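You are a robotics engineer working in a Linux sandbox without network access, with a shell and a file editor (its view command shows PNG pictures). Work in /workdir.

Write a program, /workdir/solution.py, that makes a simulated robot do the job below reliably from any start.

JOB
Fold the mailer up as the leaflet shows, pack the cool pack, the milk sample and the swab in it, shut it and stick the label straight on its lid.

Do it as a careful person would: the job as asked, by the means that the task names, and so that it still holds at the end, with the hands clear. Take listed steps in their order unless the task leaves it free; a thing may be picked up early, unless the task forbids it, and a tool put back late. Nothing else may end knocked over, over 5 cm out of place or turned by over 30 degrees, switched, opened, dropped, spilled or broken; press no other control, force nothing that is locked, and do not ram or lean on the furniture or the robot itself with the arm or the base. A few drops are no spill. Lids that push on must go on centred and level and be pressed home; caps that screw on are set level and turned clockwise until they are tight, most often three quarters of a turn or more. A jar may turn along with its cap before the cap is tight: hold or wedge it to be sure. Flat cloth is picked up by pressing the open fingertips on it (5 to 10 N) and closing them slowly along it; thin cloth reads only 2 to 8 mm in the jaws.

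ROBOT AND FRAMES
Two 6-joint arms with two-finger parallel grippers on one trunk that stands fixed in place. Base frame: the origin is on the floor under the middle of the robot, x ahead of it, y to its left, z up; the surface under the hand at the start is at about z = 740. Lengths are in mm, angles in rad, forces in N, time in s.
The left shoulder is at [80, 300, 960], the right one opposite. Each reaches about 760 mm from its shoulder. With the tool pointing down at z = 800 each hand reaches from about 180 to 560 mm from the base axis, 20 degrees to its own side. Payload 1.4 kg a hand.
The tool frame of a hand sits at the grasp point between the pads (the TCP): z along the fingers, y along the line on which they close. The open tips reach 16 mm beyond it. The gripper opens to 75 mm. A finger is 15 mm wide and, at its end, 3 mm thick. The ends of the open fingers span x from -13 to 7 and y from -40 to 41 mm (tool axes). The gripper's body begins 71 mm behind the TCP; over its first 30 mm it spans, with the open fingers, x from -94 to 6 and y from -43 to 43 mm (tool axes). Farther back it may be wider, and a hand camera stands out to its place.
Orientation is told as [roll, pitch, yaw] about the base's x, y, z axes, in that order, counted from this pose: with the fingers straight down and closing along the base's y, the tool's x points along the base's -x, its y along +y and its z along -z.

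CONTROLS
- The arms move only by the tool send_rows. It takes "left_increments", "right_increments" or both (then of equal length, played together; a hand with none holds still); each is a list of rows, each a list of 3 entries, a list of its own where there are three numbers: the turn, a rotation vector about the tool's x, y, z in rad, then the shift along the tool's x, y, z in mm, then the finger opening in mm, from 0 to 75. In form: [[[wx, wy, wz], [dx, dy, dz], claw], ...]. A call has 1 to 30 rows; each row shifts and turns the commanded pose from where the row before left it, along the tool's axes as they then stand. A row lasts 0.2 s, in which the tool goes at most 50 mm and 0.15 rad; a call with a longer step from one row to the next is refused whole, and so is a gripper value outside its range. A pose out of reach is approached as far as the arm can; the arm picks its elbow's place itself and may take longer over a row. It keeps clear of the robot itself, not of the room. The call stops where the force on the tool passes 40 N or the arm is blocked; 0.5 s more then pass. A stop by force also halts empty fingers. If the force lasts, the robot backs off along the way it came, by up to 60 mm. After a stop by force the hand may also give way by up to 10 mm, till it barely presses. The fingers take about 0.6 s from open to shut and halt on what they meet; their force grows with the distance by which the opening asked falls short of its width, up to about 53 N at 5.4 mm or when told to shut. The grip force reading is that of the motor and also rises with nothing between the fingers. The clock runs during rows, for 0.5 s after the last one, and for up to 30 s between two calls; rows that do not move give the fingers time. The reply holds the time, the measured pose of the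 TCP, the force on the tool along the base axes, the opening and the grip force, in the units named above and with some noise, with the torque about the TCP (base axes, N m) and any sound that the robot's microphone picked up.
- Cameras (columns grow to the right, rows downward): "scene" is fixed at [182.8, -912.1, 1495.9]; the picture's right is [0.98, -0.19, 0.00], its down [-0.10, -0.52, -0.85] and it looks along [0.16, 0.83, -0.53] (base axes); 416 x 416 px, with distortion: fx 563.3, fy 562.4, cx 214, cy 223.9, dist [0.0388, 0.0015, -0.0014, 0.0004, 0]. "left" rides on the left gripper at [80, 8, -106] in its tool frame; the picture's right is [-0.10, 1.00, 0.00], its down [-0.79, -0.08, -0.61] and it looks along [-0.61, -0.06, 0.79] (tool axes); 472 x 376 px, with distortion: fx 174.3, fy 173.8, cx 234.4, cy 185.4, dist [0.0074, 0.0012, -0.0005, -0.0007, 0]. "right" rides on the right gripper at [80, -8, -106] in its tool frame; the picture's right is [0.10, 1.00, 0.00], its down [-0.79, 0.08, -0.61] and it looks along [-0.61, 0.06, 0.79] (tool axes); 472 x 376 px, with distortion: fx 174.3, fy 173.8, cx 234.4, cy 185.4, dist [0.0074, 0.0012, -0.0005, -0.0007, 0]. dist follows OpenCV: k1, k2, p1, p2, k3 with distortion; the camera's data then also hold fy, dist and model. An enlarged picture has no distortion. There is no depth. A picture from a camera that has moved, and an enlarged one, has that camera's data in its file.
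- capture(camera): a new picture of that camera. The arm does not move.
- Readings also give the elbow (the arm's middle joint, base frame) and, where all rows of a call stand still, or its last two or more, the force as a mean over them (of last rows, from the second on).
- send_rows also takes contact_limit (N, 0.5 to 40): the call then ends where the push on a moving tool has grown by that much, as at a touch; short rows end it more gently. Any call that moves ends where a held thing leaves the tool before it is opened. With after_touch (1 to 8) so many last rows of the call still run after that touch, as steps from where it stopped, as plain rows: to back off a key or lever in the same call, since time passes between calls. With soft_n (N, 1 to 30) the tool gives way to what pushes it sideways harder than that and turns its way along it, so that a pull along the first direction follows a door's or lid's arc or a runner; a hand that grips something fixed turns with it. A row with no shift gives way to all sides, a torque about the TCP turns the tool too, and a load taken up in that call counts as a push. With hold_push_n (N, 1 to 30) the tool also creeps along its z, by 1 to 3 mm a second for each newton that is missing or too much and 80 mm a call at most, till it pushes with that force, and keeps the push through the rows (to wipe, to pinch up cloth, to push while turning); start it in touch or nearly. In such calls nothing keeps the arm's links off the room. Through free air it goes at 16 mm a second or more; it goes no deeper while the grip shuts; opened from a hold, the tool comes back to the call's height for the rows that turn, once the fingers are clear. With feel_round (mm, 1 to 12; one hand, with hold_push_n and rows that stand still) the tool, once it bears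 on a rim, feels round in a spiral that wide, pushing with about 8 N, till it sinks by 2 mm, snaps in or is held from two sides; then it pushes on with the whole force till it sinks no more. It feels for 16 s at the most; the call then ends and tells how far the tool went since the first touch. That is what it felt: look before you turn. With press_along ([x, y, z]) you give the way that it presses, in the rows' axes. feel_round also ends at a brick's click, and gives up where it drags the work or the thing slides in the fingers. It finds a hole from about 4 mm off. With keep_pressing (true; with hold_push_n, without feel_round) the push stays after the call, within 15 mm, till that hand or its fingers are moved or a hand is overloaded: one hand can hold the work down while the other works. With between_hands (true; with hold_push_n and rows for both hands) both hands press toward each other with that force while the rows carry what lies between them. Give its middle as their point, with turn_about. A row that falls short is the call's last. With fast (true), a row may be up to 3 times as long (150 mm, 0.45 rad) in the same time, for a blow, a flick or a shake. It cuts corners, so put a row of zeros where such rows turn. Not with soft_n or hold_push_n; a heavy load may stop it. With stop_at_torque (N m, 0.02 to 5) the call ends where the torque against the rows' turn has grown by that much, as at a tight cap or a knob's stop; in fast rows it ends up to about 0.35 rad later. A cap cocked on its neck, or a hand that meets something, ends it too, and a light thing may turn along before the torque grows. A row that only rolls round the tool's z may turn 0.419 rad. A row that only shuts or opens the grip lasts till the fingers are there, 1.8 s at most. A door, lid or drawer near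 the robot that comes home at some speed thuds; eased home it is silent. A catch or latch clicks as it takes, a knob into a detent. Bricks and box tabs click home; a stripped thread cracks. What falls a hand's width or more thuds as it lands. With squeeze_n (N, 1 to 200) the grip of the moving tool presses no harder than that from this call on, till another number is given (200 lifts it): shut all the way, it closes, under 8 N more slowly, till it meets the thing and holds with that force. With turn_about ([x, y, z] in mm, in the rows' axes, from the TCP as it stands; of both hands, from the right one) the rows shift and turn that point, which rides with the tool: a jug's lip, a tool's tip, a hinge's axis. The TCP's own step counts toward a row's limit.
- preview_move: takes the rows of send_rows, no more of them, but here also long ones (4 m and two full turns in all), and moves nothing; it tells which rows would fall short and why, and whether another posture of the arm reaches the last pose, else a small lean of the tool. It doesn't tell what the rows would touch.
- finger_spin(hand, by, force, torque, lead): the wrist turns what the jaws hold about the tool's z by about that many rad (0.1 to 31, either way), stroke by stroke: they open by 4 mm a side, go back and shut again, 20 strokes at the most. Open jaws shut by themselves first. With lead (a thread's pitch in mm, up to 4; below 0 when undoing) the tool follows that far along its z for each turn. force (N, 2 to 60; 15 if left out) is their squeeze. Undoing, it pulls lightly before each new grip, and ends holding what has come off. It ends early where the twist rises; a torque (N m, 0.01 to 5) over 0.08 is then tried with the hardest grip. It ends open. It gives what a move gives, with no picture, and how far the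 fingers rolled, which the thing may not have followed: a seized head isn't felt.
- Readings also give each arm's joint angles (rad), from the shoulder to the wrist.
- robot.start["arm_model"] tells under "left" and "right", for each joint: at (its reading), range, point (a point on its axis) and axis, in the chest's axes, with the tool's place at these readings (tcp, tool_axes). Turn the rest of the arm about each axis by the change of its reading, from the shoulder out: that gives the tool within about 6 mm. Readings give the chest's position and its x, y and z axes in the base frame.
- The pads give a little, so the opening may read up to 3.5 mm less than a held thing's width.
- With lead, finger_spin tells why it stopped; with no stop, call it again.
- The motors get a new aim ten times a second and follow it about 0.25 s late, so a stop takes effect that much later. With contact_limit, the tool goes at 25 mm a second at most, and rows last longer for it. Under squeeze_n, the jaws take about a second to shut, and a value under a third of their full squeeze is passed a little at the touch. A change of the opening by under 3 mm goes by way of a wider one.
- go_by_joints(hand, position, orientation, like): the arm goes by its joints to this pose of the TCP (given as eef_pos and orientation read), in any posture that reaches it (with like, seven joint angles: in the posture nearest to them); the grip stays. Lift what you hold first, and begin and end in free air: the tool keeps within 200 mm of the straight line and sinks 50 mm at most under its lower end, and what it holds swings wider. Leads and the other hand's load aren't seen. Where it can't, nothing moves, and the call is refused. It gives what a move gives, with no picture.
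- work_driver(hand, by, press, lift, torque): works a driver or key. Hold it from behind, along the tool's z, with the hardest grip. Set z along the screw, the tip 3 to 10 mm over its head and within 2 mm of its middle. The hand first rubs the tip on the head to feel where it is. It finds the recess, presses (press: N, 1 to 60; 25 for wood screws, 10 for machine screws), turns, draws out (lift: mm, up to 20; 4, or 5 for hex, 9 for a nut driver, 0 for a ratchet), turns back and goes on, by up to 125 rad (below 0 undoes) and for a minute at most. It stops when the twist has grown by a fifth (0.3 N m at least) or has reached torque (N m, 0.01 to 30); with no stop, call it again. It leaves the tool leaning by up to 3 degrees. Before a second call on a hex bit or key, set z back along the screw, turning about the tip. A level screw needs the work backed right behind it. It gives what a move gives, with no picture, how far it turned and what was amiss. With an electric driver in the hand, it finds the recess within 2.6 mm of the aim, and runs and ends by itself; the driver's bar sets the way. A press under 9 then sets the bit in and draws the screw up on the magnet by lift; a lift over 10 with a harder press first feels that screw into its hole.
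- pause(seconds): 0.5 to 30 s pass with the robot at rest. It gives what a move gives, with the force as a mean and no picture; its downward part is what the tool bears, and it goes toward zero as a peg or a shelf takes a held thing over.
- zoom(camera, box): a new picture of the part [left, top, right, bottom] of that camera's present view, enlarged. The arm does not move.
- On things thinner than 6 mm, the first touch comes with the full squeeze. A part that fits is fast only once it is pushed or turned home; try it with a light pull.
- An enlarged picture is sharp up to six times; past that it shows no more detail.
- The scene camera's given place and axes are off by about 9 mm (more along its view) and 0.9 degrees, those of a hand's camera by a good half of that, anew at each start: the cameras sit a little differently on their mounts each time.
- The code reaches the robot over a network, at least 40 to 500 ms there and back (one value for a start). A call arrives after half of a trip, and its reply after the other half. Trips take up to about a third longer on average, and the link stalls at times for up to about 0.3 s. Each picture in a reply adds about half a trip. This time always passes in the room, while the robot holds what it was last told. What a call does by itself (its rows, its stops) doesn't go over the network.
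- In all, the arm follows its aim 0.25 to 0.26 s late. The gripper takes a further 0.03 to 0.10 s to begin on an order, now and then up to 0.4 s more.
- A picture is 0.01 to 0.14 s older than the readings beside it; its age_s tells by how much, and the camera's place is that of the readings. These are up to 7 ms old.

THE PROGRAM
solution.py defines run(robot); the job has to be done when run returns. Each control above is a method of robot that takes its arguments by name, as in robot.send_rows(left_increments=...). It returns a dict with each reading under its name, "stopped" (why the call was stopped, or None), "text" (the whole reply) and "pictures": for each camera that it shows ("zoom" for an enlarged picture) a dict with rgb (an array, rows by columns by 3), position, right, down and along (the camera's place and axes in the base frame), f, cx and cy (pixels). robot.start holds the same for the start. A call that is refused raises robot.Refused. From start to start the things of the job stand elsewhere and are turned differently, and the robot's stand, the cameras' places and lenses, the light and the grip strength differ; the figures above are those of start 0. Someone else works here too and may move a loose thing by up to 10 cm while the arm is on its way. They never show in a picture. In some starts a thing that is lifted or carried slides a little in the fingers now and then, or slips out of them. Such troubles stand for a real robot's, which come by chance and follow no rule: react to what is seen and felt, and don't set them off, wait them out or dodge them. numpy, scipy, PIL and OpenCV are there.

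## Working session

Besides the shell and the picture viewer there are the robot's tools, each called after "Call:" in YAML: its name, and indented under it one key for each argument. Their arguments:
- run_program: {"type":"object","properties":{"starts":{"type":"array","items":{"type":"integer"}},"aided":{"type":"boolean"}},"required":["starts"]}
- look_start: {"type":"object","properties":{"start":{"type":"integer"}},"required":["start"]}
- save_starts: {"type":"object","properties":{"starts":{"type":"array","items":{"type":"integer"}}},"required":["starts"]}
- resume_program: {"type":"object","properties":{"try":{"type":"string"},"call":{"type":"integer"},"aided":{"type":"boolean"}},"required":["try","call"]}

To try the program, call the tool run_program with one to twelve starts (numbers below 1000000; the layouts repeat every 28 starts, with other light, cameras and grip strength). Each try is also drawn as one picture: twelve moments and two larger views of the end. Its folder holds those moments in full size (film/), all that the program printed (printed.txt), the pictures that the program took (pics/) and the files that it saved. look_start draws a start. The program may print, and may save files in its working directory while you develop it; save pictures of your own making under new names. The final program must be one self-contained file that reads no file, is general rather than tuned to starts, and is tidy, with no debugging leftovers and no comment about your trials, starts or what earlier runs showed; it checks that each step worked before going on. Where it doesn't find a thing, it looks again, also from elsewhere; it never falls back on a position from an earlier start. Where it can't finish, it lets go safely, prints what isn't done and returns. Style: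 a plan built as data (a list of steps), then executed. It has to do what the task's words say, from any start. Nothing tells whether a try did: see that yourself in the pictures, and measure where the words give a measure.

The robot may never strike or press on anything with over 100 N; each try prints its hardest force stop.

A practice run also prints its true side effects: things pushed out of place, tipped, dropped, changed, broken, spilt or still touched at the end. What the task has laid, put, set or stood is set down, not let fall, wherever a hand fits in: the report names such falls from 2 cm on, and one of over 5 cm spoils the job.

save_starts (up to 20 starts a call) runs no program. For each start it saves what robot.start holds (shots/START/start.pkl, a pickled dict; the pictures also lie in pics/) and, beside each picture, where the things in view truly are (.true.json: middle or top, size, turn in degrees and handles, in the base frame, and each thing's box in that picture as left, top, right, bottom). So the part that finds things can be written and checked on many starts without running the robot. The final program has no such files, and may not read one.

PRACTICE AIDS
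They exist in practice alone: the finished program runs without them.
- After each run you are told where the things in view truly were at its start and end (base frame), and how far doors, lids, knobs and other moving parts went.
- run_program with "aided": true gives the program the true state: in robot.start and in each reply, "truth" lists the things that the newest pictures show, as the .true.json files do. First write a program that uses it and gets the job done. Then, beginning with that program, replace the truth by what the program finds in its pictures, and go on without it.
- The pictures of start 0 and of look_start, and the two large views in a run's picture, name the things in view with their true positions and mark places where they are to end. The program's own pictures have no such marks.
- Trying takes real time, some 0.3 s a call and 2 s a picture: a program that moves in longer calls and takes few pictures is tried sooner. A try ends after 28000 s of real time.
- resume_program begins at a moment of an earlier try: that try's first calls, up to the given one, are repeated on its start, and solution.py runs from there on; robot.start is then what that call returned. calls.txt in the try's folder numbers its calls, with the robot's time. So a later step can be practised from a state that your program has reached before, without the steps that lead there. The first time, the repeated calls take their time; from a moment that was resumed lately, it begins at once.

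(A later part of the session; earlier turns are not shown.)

```bash
cd /workdir; cat src/b_arm.py src/c_mailer.py src/c_things.py
```

```text
# ---------------------------------------------------------------- the arms

FOREARM, FOREARM_BEND = np.hypot(245, 60), np.arctan2(60, 245)
JOINT_LOW = vec(-2.583, -1.536, 0.035, -1.536, 0.035, -2.059)
JOINT_HIGH = vec(3.019, 2.059, 3.054, 1.536, 3.107, 2.059)
JOINT_STIFFNESS = vec(300, 300, 300, 13, 13, 11)
JOINT_PLAY = vec(3, 4, 5, 6, 5, 6)
LINK_RADII = np.r_[[34] * 9, 52, [38] * 3, [36] * 3, [39] * 3]
TCP_TO_TIP = pose((0, 0, 16))
CAMERA_PLACE = vec(91, -8, -135)
NO_POINTS = np.zeros((0, 3))


def finger_points(side, step):
    """One shut finger, seen from the fingertips."""
    sections = [(0, -5, 2.5), (-16, -19, 5), (-24, -25, 6.5), (-46, -43, 16), (-68, -94, 25),
                (-76, -94, 25)]
    return sleeve([(z, x, min(6, 5 - z / 16), 0, y * side) for z, x, y in sections], step)


class Arm:
    """Kinematics of one arm, what it was last told, and where that truly puts its fingertips."""

    FINGERS = {(side, fine): finger_points(side, 2 if fine else 11)
               for side in (1, -1) for fine in (True, False)}

    def __init__(self, name):
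        self.name, self.side = name, 1 if name == "left" else -1
        self.faults = FAULTS_USUAL.copy()
        self.sent = self.aim = None
        self.push, self.grip = NONE, 75.0
        x, y, z = CAMERA_PLACE * (1, self.side, 1)
        self.body = np.vstack([
            sleeve([(-76, -94, 6, -43, 43), (-98, -94, 6, -43, 43)], 15),
            sleeve([(-98, -72, -16, -28, 28), (-205, -72, -16, -28, 28)], 15),
            block(36, 32, 36, 18) + (x, y, z - 18), spaced((-16, y, z), (x, y, z), 9)])
        self.load = NO_POINTS

    def chain(self, q):
        """Tool pose, joint points and joint axes at these joint angles."""
        s = self.side
        R1 = rot(UP * -s * q[0])
        R2, R3, R4 = (R1 @ rot(V * a) for a in np.cumsum(q[1:4]))
        R6 = R4 @ rot(U * -s * (q[4] - np.pi / 2)) @ rot(UP * -s * q[5])
        points = np.cumsum([(60, 300 * s, 960), 20 * R1[:, 0], 264 * R2[:, 2],
                            R3 @ (-60, 0, 245), 74 * R4[:, 2], NONE], 0)
        axes = np.array([-s * UP, R1[:, 1], R1[:, 1], R1[:, 1], -s * R4[:, 0], -s * R6[:, 2]])
        return pose(points[5] + R6 @ (44, 0, 166.3), R6), points, axes

    def joints(self, M, margin=-1.0):
        """Joint angles for a tool pose; Trouble if they come nearer to a limit than margin."""
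        s, x, z = self.side, M[:3, 0], M[:3, 2]
        wrist = M[:3, 3] - 166.3 * z - 44 * x - (60, 300 * s, 960)
        out = unit(wrist * (1, 1, 0))
        pitch = np.arctan2(z @ out, z[2]) % (2 * np.pi)
        r, h = wrist @ out - 20 - 74 * np.sin(pitch), wrist[2] - 74 * np.cos(pitch)
        elbow = np.arccos(np.clip((r * r + h * h - 264 ** 2 - FOREARM ** 2) / (528 * FOREARM), -1, 1))
        shoulder = np.arctan2(r, h) - np.arctan2(FOREARM * np.sin(elbow), 264 + FOREARM * np.cos(elbow))
        x0 = np.cos(pitch) * out - np.sin(pitch) * UP
        q = vec(-s * np.arctan2(out[1], out[0]), shoulder, elbow + FOREARM_BEND,
                pitch - shoulder - elbow - FOREARM_BEND,
                np.pi / 2 + s * np.arcsin(np.clip(z[1] * out[0] - z[0] * out[1], -1, 1)),
                -s * np.arctan2(x @ np.cross(z, x0), x @ x0))
        if min((q - JOINT_LOW).min(), (JOINT_HIGH - q).min(), elbow - 0.1) < margin:
            raise Trouble(f"the {self.name} hand can't reach {M[:3, 3].round()}")
        return q

    def weight(self, q):
        """Torque of the arm's own weight on each joint."""
        M, points, axes = self.chain(q)
        places = np.vstack([(points[1:4] + points[2:5]) / 2, points[4] + np.outer((20, 90), M[:3, 2])])
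        moments = (places - points[:, None]) * vec(1.2, 0.9, 0.45, 0.4, 0.6)[:, None] * 9.81e-3
        moments = (moments * (np.arange(1, 6) >= np.arange(6)[:, None])[..., None]).sum(1)
        return moments[:, 0] * axes[:, 1] - moments[:, 1] * axes[:, 0]

    def true_tool(self, q, faults=None, weight=None):
        """Where the tool truly is when the joints read q."""
        faults = self.faults if faults is None else faults
        weight = self.weight(q) if weight is None else weight
        stand = pose((300, 0, 800)) @ twist(faults[18:24]) @ pose((-300, 0, -800))
        return stand @ self.chain(q + faults[:6] + faults[12:18] * weight)[0]

    def true_tip(self, read):
        return self.tip_at(self.joints(read))

    def levers(self, q):
        """Joint torque for each newton at the fingertips."""
        M, points, axes = self.chain(q)
        return np.cross(axes, (apply(M, (0, 0, 16)) - points) / 1000)

    def tip_at(self, q):
        return self.true_tool(q) @ TCP_TO_TIP

    def posture(self, tip, margin=0.0):
        """The joint readings at which the fingertips truly are at tip."""
        read = tip @ inverse(TCP_TO_TIP)
        for _ in range(3):
            read = tip @ inverse(self.true_tip(read)) @ read
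        return self.joints(read, margin)

    def command(self, tip, push):
        """The pose to ask for, so that the soft arm holds its tips at tip while pushing."""
        q = self.posture(tip)
        return self.chain(q + self.levers(q) @ push / JOINT_STIFFNESS)[0]

    def felt(self, read):
        """The push at the fingertips, told by how far the joints have given way."""
        q = self.joints(read)
        give = self.levers(q) / (JOINT_STIFFNESS * JOINT_PLAY)[:, None]
        return np.linalg.lstsq(give, (self.joints(self.sent) - q) / JOINT_PLAY, rcond=None)[0]

    def fingers(self, grip, fine=False):
        return np.vstack([self.FINGERS[side, fine] + V * side * grip / 2 for side in (1, -1)])

    def hand(self, grip):
        return np.vstack([self.fingers(grip), self.body, self.load])

    def links(self, tip):
        """Points along the middle of the forearm, the wrist and the wrist's motor."""
        _, points, axes = self.chain(self.joints(tip @ inverse(TCP_TO_TIP)))
        return np.vstack([np.linspace(points[2], points[3], 9), np.linspace(points[3], points[4], 4),
                          points[4] + np.outer((22, 44, 66), axes[4] * self.side),
                          points[4] + np.outer((25, 50, 75), tip[:3, 2])])

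    def gap(self, tip, grip, tree):
        """Distance from the hand and forearm to the nearest point of the tree."""
        to_hand = tree.query(apply(tip, self.hand(grip)), distance_upper_bound=40)[0]
        to_links = tree.query(self.links(tip), distance_upper_bound=80)[0] - 38
        return min(to_hand.min(), to_links.min(), 40)

    def link_gap(self, tip, others):
        """Distance between this arm's links and the other arm's."""
        between = np.linalg.norm(self.links(tip)[:, None] - others, axis=2)
        return (between - LINK_RADII - LINK_RADII[:, None]).min()

    def outline(self, tip, grip):
        """Points on the hand and forearm, as an obstacle for the other arm."""
        round_links = self.links(tip)[:, None] + 36 * np.vstack([np.eye(3), -np.eye(3)])
        return np.vstack([apply(tip, self.hand(grip)), round_links.reshape(-1, 3)])


# What an arm's readings are off by: joint offsets, camera mount, sag under weight, stand.
FAULTS_USUAL = np.r_[np.zeros(12), 0, 0.001, 0, 0.011, 0, 0, np.zeros(6)]
FAULTS_SPREAD = np.r_[[0.05] * 6, [0.007] * 3, 4, 4, 8,
                      0.001, 0.002, 0.003, 0.008, 0.005, 0.001, [0.005] * 3, [8] * 3]


# ---------------------------------------------------------------- the mailer

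CARD = 2.8
CREASE_STIFFNESS = 0.026   # N mm for each mm of crease and each degree from its rest

Panel = namedtuple("Panel", "parent hinge out crease outline")


def mirrored(half):
    return half + [(u, -v) for u, v in reversed(half) if v]


def blank_panels():
    """Each panel as it lies in the flat blank; it folds up about hinge, across out."""
    notch = [(-109, 0), (-110.5, 5.5), (-114.5, 9.5), (-120, 11)]
    tuck_corner = [(273, 76), (281, 74.5), (288, 70), (292.5, 63), (294, 55)]
    panels = {
        "floor": (None, NONE, U, 0, mirrored([(-59, 90.6), (59, 90.6)])),
        "front": ("floor", -59 * U, -U, 177, mirrored(notch + [(-120, 88.5), (-59, 88.5)])),
        "back": ("floor", 59 * U, U, 177, mirrored([(59, 88.5), (120, 88.5)])),
        "lid": ("back", 120 * U, U, 162, mirrored([(120, 81), (235, 81)])),
        "tuck": ("lid", 235 * U, U, 152, mirrored([(235, 76)] + tuck_corner))}
    ear = [(62, 87.6), (118, 87.6), (116, 119), (101.5, 143.5), (66, 143.5), (62, 139.5)]
    wing = [(124.5, 79.5), (126.5, 90), (131, 99), (141, 110), (156, 122), (175, 132.5),
            (213.5, 132.5), (231, 79.5)]
    for s in (1, -1):
        for name, parent, u, v, crease, outline in [
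                ("front ear", "front", -90, 87.6, 56, [(-u, v) for u, v in ear]),
                ("back ear", "back", 90, 87.6, 56, ear),
                ("wing", "lid", 185, 79.5, 106, wing),
                ("outer", "floor", 0, 90.6, 122, [(-61, 90.6), (61, 90.6), (61, 151.3), (-61, 151.3)]),
                ("top", ("outer", s), 0, 151.3, 122, [(-59, 151.3), (59, 151.3), (57, 158.8), (-57, 158.8)]),
                ("inner", ("top", s), 0, 158.8, 114, [(-57, 158.8), (57, 158.8), (54, 219.5), (-54, 219.5)])]:
            panels[name, s] = (parent, vec(u, v * s, 0), V * s, crease, [(u, v * s) for u, v in outline])
    return {name: Panel(parent, hinge + UP * CARD / 2, out, crease, np.array(outline, float))
            for name, (parent, hinge, out, crease, outline) in panels.items()}


PANELS = blank_panels()


def panel_points(outline, step=8):
    grid = np.stack(np.meshgrid(*(spaced(lo, hi, step) for lo, hi in zip(outline.min(0), outline.max(0)))), -1)
    grid = grid.reshape(-1, 2)
    rim = [spaced(a, b, step) for a, b in zip(outline, np.roll(outline, 1, 0))]
    flat = np.vstack([grid[within(outline, grid)]] + rim)
    return np.c_[flat, np.full(len(flat), CARD / 2)]


class Mailer:
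    """Where the mailer lies, and how far each of its panels is folded."""

    POINTS = {name: panel_points(panel.outline) for name, panel in PANELS.items()}

    def __init__(self, place, angles=None):
        self.place = place
        self.angles = dict.fromkeys(PANELS, 0.0) | (angles or {})

    def bent(self, angles):
        return Mailer(self.place, self.angles | angles)

    def frame(self, name):
        """Takes a point of the flat blank on this panel to the mailer's frame."""
        panel = PANELS[name]
        if panel.parent is None:
            return np.eye(4)
        R = about(np.cross(panel.out, UP), self.angles[name])
        return self.frame(panel.parent) @ pose(panel.hinge - R @ panel.hinge, R)

    def points(self, without=()):
        return np.vstack([apply(self.place @ self.frame(name), points)
                          for name, points in self.POINTS.items() if name not in without])


# ---------------------------------------------------------------- the things to pack

class Item(namedtuple("Item", "length width height grip_height side_lean turns")):
    """An item's frame is under its middle, with x along its length."""

    def points(self):
        points = block(self.length, self.width, self.height, 7)
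        if self.length == self.width:
            points[:, :2] *= np.minimum(1, self.width / 2 / (np.hypot(*points[:, :2].T) + 1e-9))[:, None]
        return points

    def grasps(self):
        """Poses of the fingertips on the item, each with a cost, the most natural first."""
        grasps = []
        for yaw in self.turns:
            for back in (0, 10, 20, 30, 40, -10):
                for side in np.arange(-self.side_lean, self.side_lean + 1, 8):
                    for along in (0, -10, 10) if self.length > self.width else (0,):
                        R = about(UP, yaw) @ stance(0, -back, side)
                        z = self.grip_height + self.width / 2 * abs(sin(side))
                        p = R[:, 2] * (z - self.height / 2) / R[2, 2] + about(UP, yaw) @ vec(along, 0, self.height / 2)
                        grasps.append((pose(p, R), abs(back) / 15 + abs(side) / 4 + abs(along) / 8))
        return sorted(grasps, key=lambda grasp: grasp[1])


ITEMS = {"cool pack": Item(94, 50, 20, 5, 8, (0, 180)),
         "milk sample": Item(46, 46, 34, 12, 0, range(0, 360, 30)),
         "swab": Item(113, 20, 17, 3, 24, (0, 180))}
PACKED = {"cool pack": pose((4, -27, CARD)),
          "milk sample": pose((2, 34, CARD)),
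          "swab": pose((0, -17, CARD + 20), about(UP, -45))}

# The label's frame is in its middle, with x along it, away from the end that overhangs the feeder.
FEEDER = block(126, 120, 75) + (37, 0, -75)
```

```bash
cd /workdir; cat src/d_rig.py
```

```text
# ---------------------------------------------------------------- moving

# A waypoint of the fingertips; what is left out stays as it was.
At = namedtuple("At", "p R grip push", defaults=(None,) * 4)

HAND_GAP, LINK_GAP, THING_GAP = 18, 22, 14


def row_between(A, B, grip):
    change = inverse(A) @ B
    return [rotvec_of(change[:3, :3]).tolist(), change[:3, 3].tolist(), float(grip)]


class Rig:
    """Moves the fingertips along waypoints, and finds free routes between them."""

    def __init__(self, robot):
        self.robot, self.reading, self.clicks = robot, robot.start, 0
        self.left, self.right = Arm("left"), Arm("right")
        self.arm = {1: self.left, -1: self.right}
        for arm in self.arm.values():
            self.take_stock(arm)

    def call(self, name, **arguments):
        try:
            reply = getattr(self.robot, name)(**arguments)
        except self.robot.Refused as refusal:
            raise Trouble(f"{name} was refused: {refusal}")
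        if "left_eef_pos" in reply:
            self.reading = reply
            self.clicks += str(reply.get("heard", "")).count("click")
        return reply

    def read(self, arm):
        turn = Rotation.from_euler("xyz", self.reading[arm.name + "_orientation"])
        return pose(self.reading[arm.name + "_eef_pos"], turn.as_matrix() @ FINGERS_DOWN)

    def tip(self, arm):
        return arm.true_tip(self.read(arm))

    def felt(self, arm):
        return arm.felt(self.read(arm))

    def width(self, arm):
        return self.reading[arm.name + "_gripper_width"]

    def take_stock(self, arm):
        arm.sent, arm.aim, arm.push = self.read(arm), self.tip(arm), NONE

    def wait(self, seconds):
        self.call("pause", seconds=seconds)

    def move(self, paths, frame=np.eye(4), step=30, **options):
        """Plays each arm's waypoints (given in frame) together, step mm in a row at most."""
        states = {arm: [(arm.aim, arm.grip, arm.push)] for arm in paths}
        for i in range(max(map(len, paths.values()))):
            legs, count = {}, 1
            for arm, path in paths.items():
                at, (tip, grip, push) = path[min(i, len(path) - 1)], states[arm][-1]
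                goal = (pose(tip[:3, 3] if at.p is None else apply(frame, at.p),
                             tip[:3, :3] if at.R is None else frame[:3, :3] @ at.R),
                        grip if at.grip is None else at.grip,
                        push if at.push is None else frame[:3, :3] @ at.push)
                legs[arm] = (tip, grip, push) + goal
                count = max(count, norm(goal[0][:3, 3] - tip[:3, 3]) / step, norm(goal[2] - push) / 3,
                            norm(rotvec_of(tip[:3, :3].T @ goal[0][:3, :3])) / 0.11)
            for t in np.linspace(0, 1, int(np.ceil(count - 1e-6)) + 1)[1:]:
                for arm, (A, g0, f0, B, g1, f1) in legs.items():
                    states[arm].append((blend(A, B, t), g0 + (g1 - g0) * t, f0 + (f1 - f0) * t))
        self.play({arm: [(arm.command(tip, push), tip, grip, push) for tip, grip, push in row[1:]]
                   for arm, row in states.items()}, options)

    def play(self, states, options):
        """Sends the states as rows.  A stop makes both arms forget what they were told."""
        first, count = 0, len(next(iter(states.values())))
        while first < count:
            rows = {}
            for arm, row in states.items():
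                rows[arm.name + "_increments"] = increments = []
                for sent, arm.aim, arm.grip, arm.push in row[first:first + 30]:
                    increments.append(row_between(arm.sent, sent, arm.grip))
                    arm.sent = sent
            reply = self.call("send_rows", **rows, **options)
            stopped = reply["stopped"] or ("out of reach" if "out of reach" in reply["text"] else "")
            if not stopped:
                first += 30
                continue
            idle = {arm: [(arm.sent, arm.aim, arm.grip, arm.push)] * count for arm in self.arm.values()}
            for arm in self.arm.values():
                self.take_stock(arm)
            if "left the tool" not in stopped:
                raise Trouble(f"a move ended early ({stopped})")
            states = {arm: row + row[-1:] for arm, row in (idle | states).items()}
            first, count = first + int(re.search(r"row (\d+)", reply["text"])[1]), count + 1

    def beside(self, arm):
        partner = self.arm[-arm.side]
        return cKDTree(partner.outline(partner.aim, partner.grip)), partner.links(partner.aim)

    def crowded(self, arm, tip, grip):
        """Whether the other arm is near this pose."""
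        other, links = self.beside(arm)
        return arm.gap(tip, grip, other) < 40 or arm.link_gap(tip, links) < 55

    def allowed(self, arm, route):
        """Whether the robot itself would follow the route."""
        route = route[::-1][::len(route) // 30 + 1][::-1]
        sent = [arm.sent] + [arm.command(M, NONE) for M in route]
        rows = [row_between(A, B, arm.grip) for A, B in zip(sent, sent[1:])]
        return "fall short" not in self.call("preview_move", **{arm.name + "_increments": rows})["text"]

    def route(self, arm, goal, grip, things):
        """A short route that is nowhere tighter than it has to be at its own ends.

        It leaves and arrives in a straight line, and goes by the joints in between.
        """
        things, (other, links), grip = cKDTree(things), self.beside(arm), max(grip, arm.grip)

        def room(tip):
            return vec(arm.gap(tip, grip, other) - HAND_GAP, arm.link_gap(tip, links) - LINK_GAP,
                       arm.gap(tip, grip, things) - THING_GAP,
                       apply(tip, arm.hand(grip))[:, 2].min() - TABLE - THING_GAP)

        def sidings(end):
            """Straight ways from an end that lose no room, each with its last posture."""
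            least, found = np.minimum(room(end), 0) - 2.5, [([end], arm.posture(end))]
            toward = unit((vec(60, 300 * arm.side, 0) - end[:3, 3]) * (1, 1, 0))
            for way in (UP, -end[:3, 2], unit(UP + toward), unit(UP + V * arm.side), unit(UP - U), V * arm.side):
                line = [end]
                with suppress(Trouble):
                    while len(line) < 11 and (room(line[-1]) > least).all():
                        if len(line) in (3, 5, 7, 10):
                            found.append((line, arm.posture(line[-1], 0.03)))
                        line = line + [pose(way * 17) @ line[-1]]
            return [(line, q) for line, q in found if room(line[-1]).min() > -3] or found

        def distance(a, b):
            return norm((a - b) * (450, 450, 350, 230, 180, 130))

        def swing(a, b):
            return np.linspace(a, b, 2 + int(distance(a, b) / 20))[1:]

        leaving, arriving, chance, tries = sidings(arm.aim), sidings(goal), np.random.default_rng(0), []
        for spread in np.repeat([0, 0.15, 0.3, 0.5], 200):
            (out, a), (back, b) = (ways[chance.integers(len(ways))] for ways in (leaving, arriving))
            via = a + (b - a) * chance.random(6) + chance.normal(0, spread, 6) if spread else (a + b) / 2
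            via = np.clip(via, np.maximum(JOINT_LOW + 0.1, (-9, -9, 0.5, -9, -9, -9)), JOINT_HIGH - 0.1)
            tries.append((17 * len(out + back) + distance(a, via) + distance(via, b), out, a, via, b, back))
        for slack in (3, 8):
            for _, out, a, via, b, back in sorted(tries, key=lambda tried: tried[0]):
                postures = np.vstack([swing(a, via), swing(via, b)])
                least = np.minimum(room(out[-1]), room(back[-1])).clip(None, 0) - slack
                if all((room(arm.tip_at(q)) > least).all() for q in chance.permutation(postures)):
                    route = out[1:] + [arm.tip_at(q) for q in postures[-2::-2][::-1]] + back[::-1]
                    if self.allowed(arm, route):
                        return route
        raise Trouble(f"no free route for the {arm.name} hand")

    def travel(self, arm, goal, grip, things):
        route = self.route(arm, goal, grip, things)
        self.move({arm: [At(M[:3, 3], M[:3, :3], grip, NONE) for M in route]}, step=44)
```

```bash
cd /workdir; cat src/g_job.py
```

```text
# ---------------------------------------------------------------- the steps

class Job:
    def __init__(self, robot):
        self.rig = Rig(robot)
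        self.left, self.right, self.arm = self.rig.left, self.rig.right, self.rig.arm
        self.box = None
        self.items = {}
        self.label = None

    def obstacles(self, but=None):
        feeder = NO_POINTS if self.label is None else apply(self.label, FEEDER)
        return np.vstack([self.box.points(), feeder] + [apply(place, ITEMS[name].points())
                                                for name, place in self.items.items() if name != but])

    def where(self, arm):
        return inverse(self.box.place) @ self.rig.tip(arm)

    def aimed(self, arm):
        return inverse(self.box.place) @ arm.aim

    def felt(self, arm):
        return self.rig.felt(arm) @ self.box.place[:3, :3]

    def go(self, arm, path, step=30):
        self.rig.move({arm: path}, self.box.place, step)

    def both(self, paths, step=30):
        self.rig.move(paths, self.box.place, step)

    def reach(self, arm, p, R, grip=0):
        goal, partner = self.box.place @ pose(p, R), self.arm[-arm.side]
        if not partner.push.any() and self.rig.crowded(arm, goal, grip):
            self.park(partner)
        self.rig.travel(arm, goal, grip, self.obstacles())

    def park(self, arm):
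        self.rig.travel(arm, pose((330, 270 * arm.side, 930), stance()), arm.grip, self.obstacles())

    def press(self, arm, p, R, force):
        """Sets the shut fingertips on p and presses down."""
        self.reach(arm, p + 14 * UP, R)
        self.go(arm, [At(p), At(p - 2 * UP, push=-force * UP)], 6)

    def lift_off(self, arm, height=25):
        p = self.aimed(arm)[:3, 3]
        self.go(arm, [At(p + 2 * UP, push=NONE), At(p + height * UP)], 15)

    def settle(self, arm, p, along):
        """Makes up for what the soft arm has fallen short of p along a direction."""
        for _ in range(2):
            short = (p - self.where(arm)[:3, 3]) @ along
            if short < 1:
                break
            self.go(arm, [At(self.aimed(arm)[:3, 3] + along * min(short, 8)), At()], 6)

    def prise(self, arm, holder, flap, hinge, reach, R, heights, thrust, enough=14):
        """Lifts an edge off the table: a finger thrusts against it and rises with it.

        A lift that slips still leaves the edge a little higher, for a deeper bite at the next.
        """
        out, weight = PANELS[flap].out, holder.push @ self.box.place[:3, :3]
        edge = hinge + out * (reach + 2.5)

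        def at(z):
            force = np.interp(z / reach, [0.3, 0.75], [thrust, thrust / 2.2])
            p = hinge + out * (np.sqrt(reach ** 2 - z ** 2) + 2.5 - 0.45 * force) + UP * z
            down = max(force * (z / reach - 0.2), 0) if z else 4.5
            return At(p, push=-out * force - UP * down), At(push=weight + 0.8 * force * out)

        def play(pairs, step):
            self.both(dict(zip((arm, holder), zip(*pairs))), step)

        self.reach(arm, edge + 6 * out + 14 * UP, R)
        for top in heights:
            self.go(arm, [At(edge + 6 * out + UP), At(edge + 5 * out, push=-6 * UP),
                          At(edge, push=-2 * out - 4.5 * UP)], 5)
            play([at(0)], 4)
            play([at(z) for z in spaced(0, top, 3.5)[1:]] + [(At(), At())] * 4, 8)
            play([(At(at(top)[0].p + 8 * out, push=NONE), At(push=weight)),
                  (At(edge + 8 * out + UP * top), At())], 8)
            self.look()
            if apply(self.box.frame(flap), hinge + out * reach)[2] > enough:
                return
        raise Trouble(f"the {flap} would not come off the table")

    def touching(self, arm, box, flap, spot, R, bite=0, grip=0):
        """Where the fingertips just bear on the outside of a flap; if open, the inner one does.

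        A flap that still slopes outward is pushed by its edge, which clings to the
        finger: the tips then keep bite below it.
        """
        panel, F = PANELS[flap], box.frame(flap)
        aside = panel.out * (grip / 2 + 1.25 if grip else 0)
        points = arm.fingers(grip, fine=True) @ R.T + aside
        if bite and F[:3, :3] @ panel.out @ panel.out > 0:
            shift = (points[abs(points[:, 2] - bite) < 1.2] @ -panel.out).max()
            return apply(F, vec(*spot, 0) + panel.out * bite) - UP * bite + panel.out * shift + aside
        p = apply(F, (*spot, 0))
        points = apply(inverse(F), p + points[points @ panel.out < grip / 2] if grip else p + points)
        return p - F[:3, 2] * points[within(panel.outline, points), 2].max() + aside

    def bearing(self, arm, flap, angle, spot, R, rest=None, bite=0):
        """The waypoint that holds a flap at this angle against its crease."""
        panel, box = PANELS[flap], self.box.bent({flap: angle})
        F = box.frame(flap)[:3, :3]
        sprung = 0 if rest is None else np.clip(angle - rest + 4, 0, 10 + 0.36 * angle)
        force = CREASE_STIFFNESS * panel.crease * sprung / ((vec(*spot, 0) - panel.hinge) @ panel.out)
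        push = force * F @ (UP - panel.out * (np.interp(angle, [30, 70, 90], [2, 1, 0]) if bite else 0))
        return At(self.touching(arm, box, flap, spot, R, bite) + push * (0.4, 0.4, 0.1), R, 0, push)

    def crease(self, arm, flap, spot, stance_at, peak, bite=0, dwell=6, run_up=9):
        """Pushes a flap round to peak, holds it there and lets it spring back."""
        rest = self.box.angles[flap]

        def at(angle, loaded=True):
            return self.bearing(arm, flap, angle, spot, stance_at(angle), rest if loaded else None, bite)

        first = at(max(rest, 18) if bite else rest, False)
        back = PANELS[flap].out if bite and rest < 90 else -self.box.frame(flap)[:3, 2]
        self.reach(arm, first.p + run_up * back + UP * max(14 - first.p[2], 0), first.R)
        arc = spaced(max(rest, 18) if bite else rest, peak, 8)[1:]
        self.go(arm, [At(first.p + 9 * back), first] + [at(a) for a in arc] + [At()], 8)
        self.settle(arm, at(peak).p, unit(at(peak).push))
        self.rig.wait(dwell)
        self.go(arm, [at(a, False) for a in spaced(peak, max(peak * 0.55 - 12, rest - 5), 12)], 12)
        self.box.angles[flap] = 0.6 * peak

    def fold_front(self):
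        self.press(self.left, vec(35, 38, 2.5), stance(-50, 0, 20), 25)
        self.prise(self.right, self.left, "front", vec(-59, 35, 0), 61, stance(90, -2), [44] * 5, 14)

    def fold_front2(self):
        self.go(self.left, [At(push=-23 * UP - 4 * U)])
        self.crease(self.right, "front", (-106, -55), lambda a: stance(90, np.interp(a, [20, 50, 110, 140], [-3, -11, -11, -5]), -np.clip((a - 70) / 2.5, 0, 25)), 151, 14)
        self.look()
        self.box.angles.update({('front ear', s): -28 for s in (1, -1)})
        self.lift_off(self.left)

    def fold_front_ear(self, s):
        arm, holder = self.arm[s], self.arm[-s]
        self.press(holder, vec(30, -70 * s, 2.5), stance(20 * s, 0, -25 * s), 10)
        self.box.angles["front ear", s] = -28
        self.crease(arm, ("front ear", s), (-97, 128 * s), lambda a: stance(s * np.interp(a, [0, 140], [55, -45]), 0, 12 * s), 150)
        self.look()
        self.lift_off(arm, 50)
        self.lift_off(holder)

    def right_front(self):
        self.press(self.left, vec(35, 38, 2.5), stance(-50, 0, 20), 12)
        self.box.angles["front"] = 75
        self.crease(self.right, "front", (-106, -55), lambda a: stance(90, -11, -10), 93, 0, 0.5)
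        self.box.angles["front"] = 88
        self.look()
        self.lift_off(self.right, 45)
        self.lift_off(self.left)

    def fold_back_ear(self, s):
        arm, holder, ear = self.arm[s], self.arm[-s], ("back ear", s)
        self.press(holder, vec(80, -15 * s, 2.5), stance(0, -10, -12 * s), 15)
        self.prise(arm, holder, ear, vec(85, 87.6 * s, 0), 56, stance(0, 0, 3 * s), [40] * 5, 10)
        self.crease(arm, ear, (85, 130.5 * s), lambda a: stance(0, -5, s * np.clip(a / 4, 3, 25)), 150, 13)
        self.look()
        self.lift_off(arm, 45)
        self.lift_off(holder)

    def prise_side(self, s):
        arm, holder = self.arm[s], self.arm[-s]
        self.press(holder, vec(0, -20 * s, 2.5), stance(0, 0, -10 * s), 15)
        self.prise(arm, holder, ("inner", s), vec(0, 149.5 * s, 0), 70, stance(0, 0, 3 * s), [55] * 5, 10)
        self.lift_off(arm, 25)
        self.lift_off(holder)

    def swing_back(self, s, start, end):
        """Turns the back wall up by one of its ears, gripped firmly."""
        arm, ear = self.arm[s], ("back ear", s)

        def at(angle):
            F = self.box.bent({ear: 90, "back": angle}).frame(ear)
            return At(apply(F, (95, 124 * s, CARD / 2)), stance(0, start - angle + 3 * s))

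        first = at(start)
        self.reach(arm, first.p + 32 * UP, first.R, 36)
        self.go(arm, [first], 10)
        self.go(arm, [At(grip=0)] + [At()] * 3)
        if start:
            self.release(self.arm[-s])
        self.go(arm, [at(a) for a in spaced(start, end, 4)[1:]] + [At(push=-2 * UP)], 8)
        self.box.angles.update({ear: 90, "back": end})

    def release(self, arm, grip=24, depth=40):
        """Opens the fingers and draws them back along themselves."""
        M = self.aimed(arm)
        self.go(arm, [At(grip=grip, push=NONE), At(), At(), At(M[:3, 3] - depth * M[:3, 2] + 10 * UP)], 12)

    def raise_back(self):
        self.swing_back(-1, 0, 45)
        self.swing_back(1, 45, 90)
        hinge, M = vec(59, 87.6, 0), self.aimed(self.left)
        self.go(self.left, [At(hinge + about(UP, -15) @ (M[:3, 3] - hinge), about(UP, -15) @ M[:3, :3]),
                            At(push=-6 * UP), At()], 8)
        self.box.angles["back ear", 1] = 75

    def stroke(self, s, keys, grip_room=None):
        """Waypoints that push a side's strip through shapes, each with the finger's bite and lean."""
        arm, strip = self.arm[s], [("outer", s), ("top", s), ("inner", s)]

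        def at(outer, top, inner, bite, grip, lean, across, down):
            box, R = self.box.bent(dict(zip(strip, (outer, top, inner)))), stance(0, lean)
            push = -s * V * across - UP * down
            p = self.touching(arm, box, strip[2], (-8, (219.5 - bite) * s), R, bite, grip)
            return At(p + push * (0.4, 0.4, 0.1), R, grip, push)

        return [at(*key) for a, b in zip(keys, keys[1:]) for key in np.linspace(a, b, 5)[:-1]] + [at(*keys[-1])]

    def stand_strip(self, s):
        arm, strip = self.arm[s], [("outer", s), ("top", s), ("inner", s)]
        rest = [self.box.angles[name] for name in strip]
        bite = min(apply(self.box.frame(strip[2]), (0, 219.5 * s, 0))[2] - 2, 19)
        path = self.stroke(s, [(*rest, bite, 0, -5, 1.5, 0), (6, 30, 22, bite, 0, -10, 2.5, 0),
                               (25, 36, 30, bite, 0, -18, 1.3, 0), (50, 45, 28, bite, 0, -26, 1, 0),
                               (80, 52, 22, bite, 0, -32, 1, 1)])
        self.reach(arm, path[0].p + 10 * s * V + 14 * UP, path[0].R)
        self.go(arm, [At(path[0].p + 10 * s * V)] + path, 8)
        self.rig.wait(2)
        self.go(arm, [At(at.p + 6 * UP, push=NONE) for at in path[:9:-2]] + [At(path[10].p + 25 * s * V + 6 * UP)], 12)

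    def roll_side(self, s):
        arm = self.arm[s]
        path = self.stroke(s, [(40, 28, 10, 33, 40, -26, 0, 0), (65, 42, 20, 33, 46, -30, 2, 0.5),
                               (88, 58, 30, 32, 54, -32, 3, 3), (90, 70, 50, 27, 53, -32, 1, 4),
                               (90, 78, 68, 21, 38, -32, -1, 5), (90, 86, 82, 14, 22, -32, 0, 6)])
        self.go(arm, [At(path[0].p + 10 * s * V, path[0].R, 40)] + path, 8)

    def lock_side(self, s):
        """Pinches the foot of the double wall till its tabs are over their slots, and presses them home."""
        arm = self.arm[s]
        for grip, z in [(18, 14), (13, 12), (9, 11), (14, 9)]:
            self.go(arm, [At(vec(-8, s * (87.5 - max(grip - 14, 0) / 2), z), stance(0, -32, -5 * s), grip, -4 * UP),
                          At(), At()])
        self.box.angles.update({("outer", s): 90, ("top", s): 80, ("inner", s): 100})
        self.go(arm, [At(vec(-8, 87 * s, 16), stance(0, -32), 22, NONE), At(vec(-8, 86 * s, 76))], 12)
        self.go(arm, [At(grip=3), At(), At(vec(-8, 85.5 * s, 67))], 5)
        self.go(arm, [At(vec(-8, 85.5 * s, 62), push=-16 * UP), At(), At()], 5)
        self.lift_off(arm)

    def pinch(self, arm, p, R, depth=35, grip=26):
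        self.reach(arm, p - depth * R[:, 2], R, grip)
        self.go(arm, [At(p), At(grip=0), At(), At(), At()], 10)

    def hold_front(self):
        self.pinch(self.right, vec(-60, -35, 38), stance(90, -2, -40))
        self.go(self.right, [At(push=-4 * UP)])

    def grasp_for(self, name, goal):
        """The roomiest grip that both takes an item from where it lies and sets it down at goal."""
        item, arm, things = ITEMS[name], self.left, self.obstacles(name)
        tall = cKDTree(things[things[:, 2] > TABLE + 70])
        best, least = None, 40

        def tightness(tip, grip, rise, low):
            path = [pose(UP * height) @ tip for height in (0, rise / 2, rise)]
            try:
                for M in path[::2]:
                    arm.posture(M, 0.1)
            except Trouble:
                return np.inf
            return sum(max(0, room - min(arm.gap(M, grip, near) for M in path))
                       for near, room in ((low, 10), (tall, 26)))

        around, inside = (cKDTree(things[things[:, 2] > place[2, 3] + 1]) for place in (self.items[name], goal))
        for grasp, cost in item.grasps():
            if cost >= least:
                break
            cost += tightness(self.items[name] @ grasp, item.width + 20, 50, around)
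            for turn in item.turns if cost < least else ():
                put = goal @ pose(R=about(UP, turn))
                total = cost + tightness(put @ grasp, item.width + 8, 76, inside)
                if total < least:
                    best, least = (grasp, put), total
        return best

    def carry(self, name, goal):
        item, arm, rig = ITEMS[name], self.left, self.rig
        for _ in range(4):
            grasp, put = self.grasp_for(name, goal)
            take, place = self.items[name] @ grasp, put @ grasp
            rig.travel(arm, pose(UP * (item.height + 16)) @ take, item.width + 20, self.obstacles())
            self.find()
            if norm((self.items[name] @ grasp - take)[:3, 3]) < 6:
                break
        rig.move({arm: [At(take[:3, 3]), At(), At(grip=item.width), At(grip=0), At(), At(), At()]}, step=8, squeeze_n=20)
        del self.items[name]
        rig.move({arm: [At(take[:3, 3] + 25 * UP)]}, step=12)
        arm.load = apply(inverse(grasp), item.points())
        rig.travel(arm, pose((*place[:2, 3], TABLE + 78 + grasp[2, 3]), place[:3, :3]), 0, self.obstacles())
        rig.move({arm: [At(place[:3, 3] + 8 * UP), At()]}, step=10)
        rig.move({arm: [At(place[:3, 3], push=-3 * UP), At()]}, step=3)
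        arm.load = NO_POINTS
        rig.move({arm: [At(grip=item.width + 8, push=NONE), At(), At()]}, squeeze_n=200)
        rig.move({arm: [At(place[:3, 3] + 20 * UP), At(vec(*place[:2, 3], TABLE + 85))]}, step=12)
        self.items[name] = put

    def hold_lid(self, s):
        p = apply(self.box.frame("lid"), (218, 47 * s, CARD / 2))
        lean = 90 - self.box.angles["back"] - self.box.angles["lid"]
        self.pinch(self.arm[s], p, stance(-90 * s, lean * 1.4, 45 * s), 70, 40)

    def fold_wing(self, s):
        self.crease(self.arm[s], ("wing", s), (190, 120 * s),
                    lambda a: stance(-90 * s, np.interp(a, [0, 160], [15, -20]), 45 * s), 142, run_up=24)

    def back_up(self):
        """Sets the right fingertips behind the back wall, so that the box can't slide away."""
        R = stance(0, 22, -58)
        self.behind = self.touching(self.right, self.box, "back", (103, -8), R)
        self.reach(self.right, self.behind + 20 * U, R)
        self.go(self.right, [At(self.behind)], 6)

    def backing(self, force):
        return At(self.behind - 0.4 * force * U, push=-force * U)

    def fold_tuck(self):
        arm, peak = self.left, 86
        grip = pose((260, 20, CARD / 2), (inverse(self.box.frame("lid")) @ self.aimed(arm))[:3, :3])

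        def at(angle, force):
            M = self.box.bent({"tuck": angle}).frame("tuck") @ grip
            return At(M[:3, 3] + 0.4 * force * U, M[:3, :3], 0, force * U), self.backing(force)

        self.go(arm, [At(grip=18), At(), At(), At(at(0, 0)[0].p), At(grip=0), At(), At(), At()], 12)
        pairs = [at(a, 0.4 + a / 90) for a in spaced(0, peak, 6)] + [(At(), At())] * 25
        self.both(dict(zip((arm, self.right), zip(*pairs + [at(a, 0) for a in spaced(peak, 0.6 * peak, 6)]))), 20)
        self.box.angles["tuck"] = 0.6 * peak
        self.release(arm, 24, 65)

    def tuck_in(self):
        """Straddles the lid's front edge: one finger steers the tuck in, the other keeps the lid down."""
        arm, rest = self.left, self.box.angles["tuck"]
        rise = 180 - self.box.angles["back"] - self.box.angles["lid"]

        def at(rise, tuck, free, force, down):
            box = self.box.bent({"lid": 180 - self.box.angles["back"] - rise, "tuck": tuck})
            near, far = apply(box.frame("tuck"), (273, -8, 0)), apply(box.frame("lid"), (203, -8, 0))
            lean = np.degrees(np.arctan2(near[2] - far[2], far[0] - near[0]))
            tilt = about(V, np.interp(free, [0, 1], [min(lean, -10), -10]))
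            grip = np.interp(free, [0, 1], [norm(far - near), 66])
            p = near + tilt[:, 0] * grip / 2 if lean > -10 else far - tilt[:, 0] * grip / 2
            return (At(p + 0.4 * force * U, tilt @ about(U, -25) @ stance(-90), grip, force * U - down * UP),
                    self.backing(force))

        keys = [(rise + 10, rest, 0, 0, 0), (rise - 10, rest + 5, 0, 0, 0.5), (68, rest + 10, 0, 0, 1), (52, 68, 0, 0.3, 1.5),
                (45, 80, 0, 1.5, 1), (41, 95, 0, 2.5, 1), (39, 108, 0, 3.5, 1), (30, 109, 0, 3.5, 1), (23, 106, 0, 2.5, 2),
                (20, 104, 1, 0, 2), (10, 100, 1, 0, 3), (0, 95, 1, 0, 5), (-3, 92, 1, 0, 9)]
        pairs = [at(*key) for a, b in zip(keys, keys[1:]) for key in np.linspace(a, b, 4)[:-1]] + [at(*keys[-1])]
        self.reach(arm, pairs[0][0].p, pairs[0][0].R, pairs[0][0].grip)
        self.both(dict(zip((arm, self.right), zip(*pairs))), 8)
        self.rig.wait(3)
        self.go(self.right, [At(self.behind + 20 * U)], 8)
        self.lift_off(arm, 50)

    def peel_label(self, R):
        arm, rig, start = self.right, self.rig, vec(-29, 0, 2)
        rig.travel(arm, self.label @ pose(start - 35 * R[:, 2], R), 36, self.obstacles())
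        rig.move({arm: [At(start), At(), At(vec(-25, 0, 15), grip=14), At(grip=0), At(), At(), At()]}, self.label, 5)
        rig.move({arm: [At(vec(-32, 0, 0) + s * vec(1 - cos(55), 0, sin(55))) for s in spaced(20, 110, 10)]}, self.label, 5)
        arm.load = (spaced((0, -30, 0), (0, 30, 0), 10)[:, None] + spaced(NONE, 77 * vec(cos(65), 0, -sin(65)), 10)).reshape(-1, 3) @ R

    def lay_label(self, R):
        arm, end = self.right, vec(-26, -10, 63)
        path = [At(end + s * vec(1 - cos(55), 0, sin(55))) for s in spaced(77, 17, 6)] + [At(push=-UP)]
        self.reach(arm, path[0].p + 22 * UP, R)
        self.go(arm, path, 5)
        arm.load = NO_POINTS

    def leave_label(self):
        self.press(self.left, vec(15, -10, 62), stance(-90, 12, 35), 8)
        p = self.aimed(self.right)[:3, 3]
        self.go(self.right, [At(grip=10), At(), At(), At(p - 12 * U - 3 * UP), At(p - 30 * U - 3 * UP), At(p - 60 * U + 20 * UP)], 4)
        self.lift_off(self.left)
```

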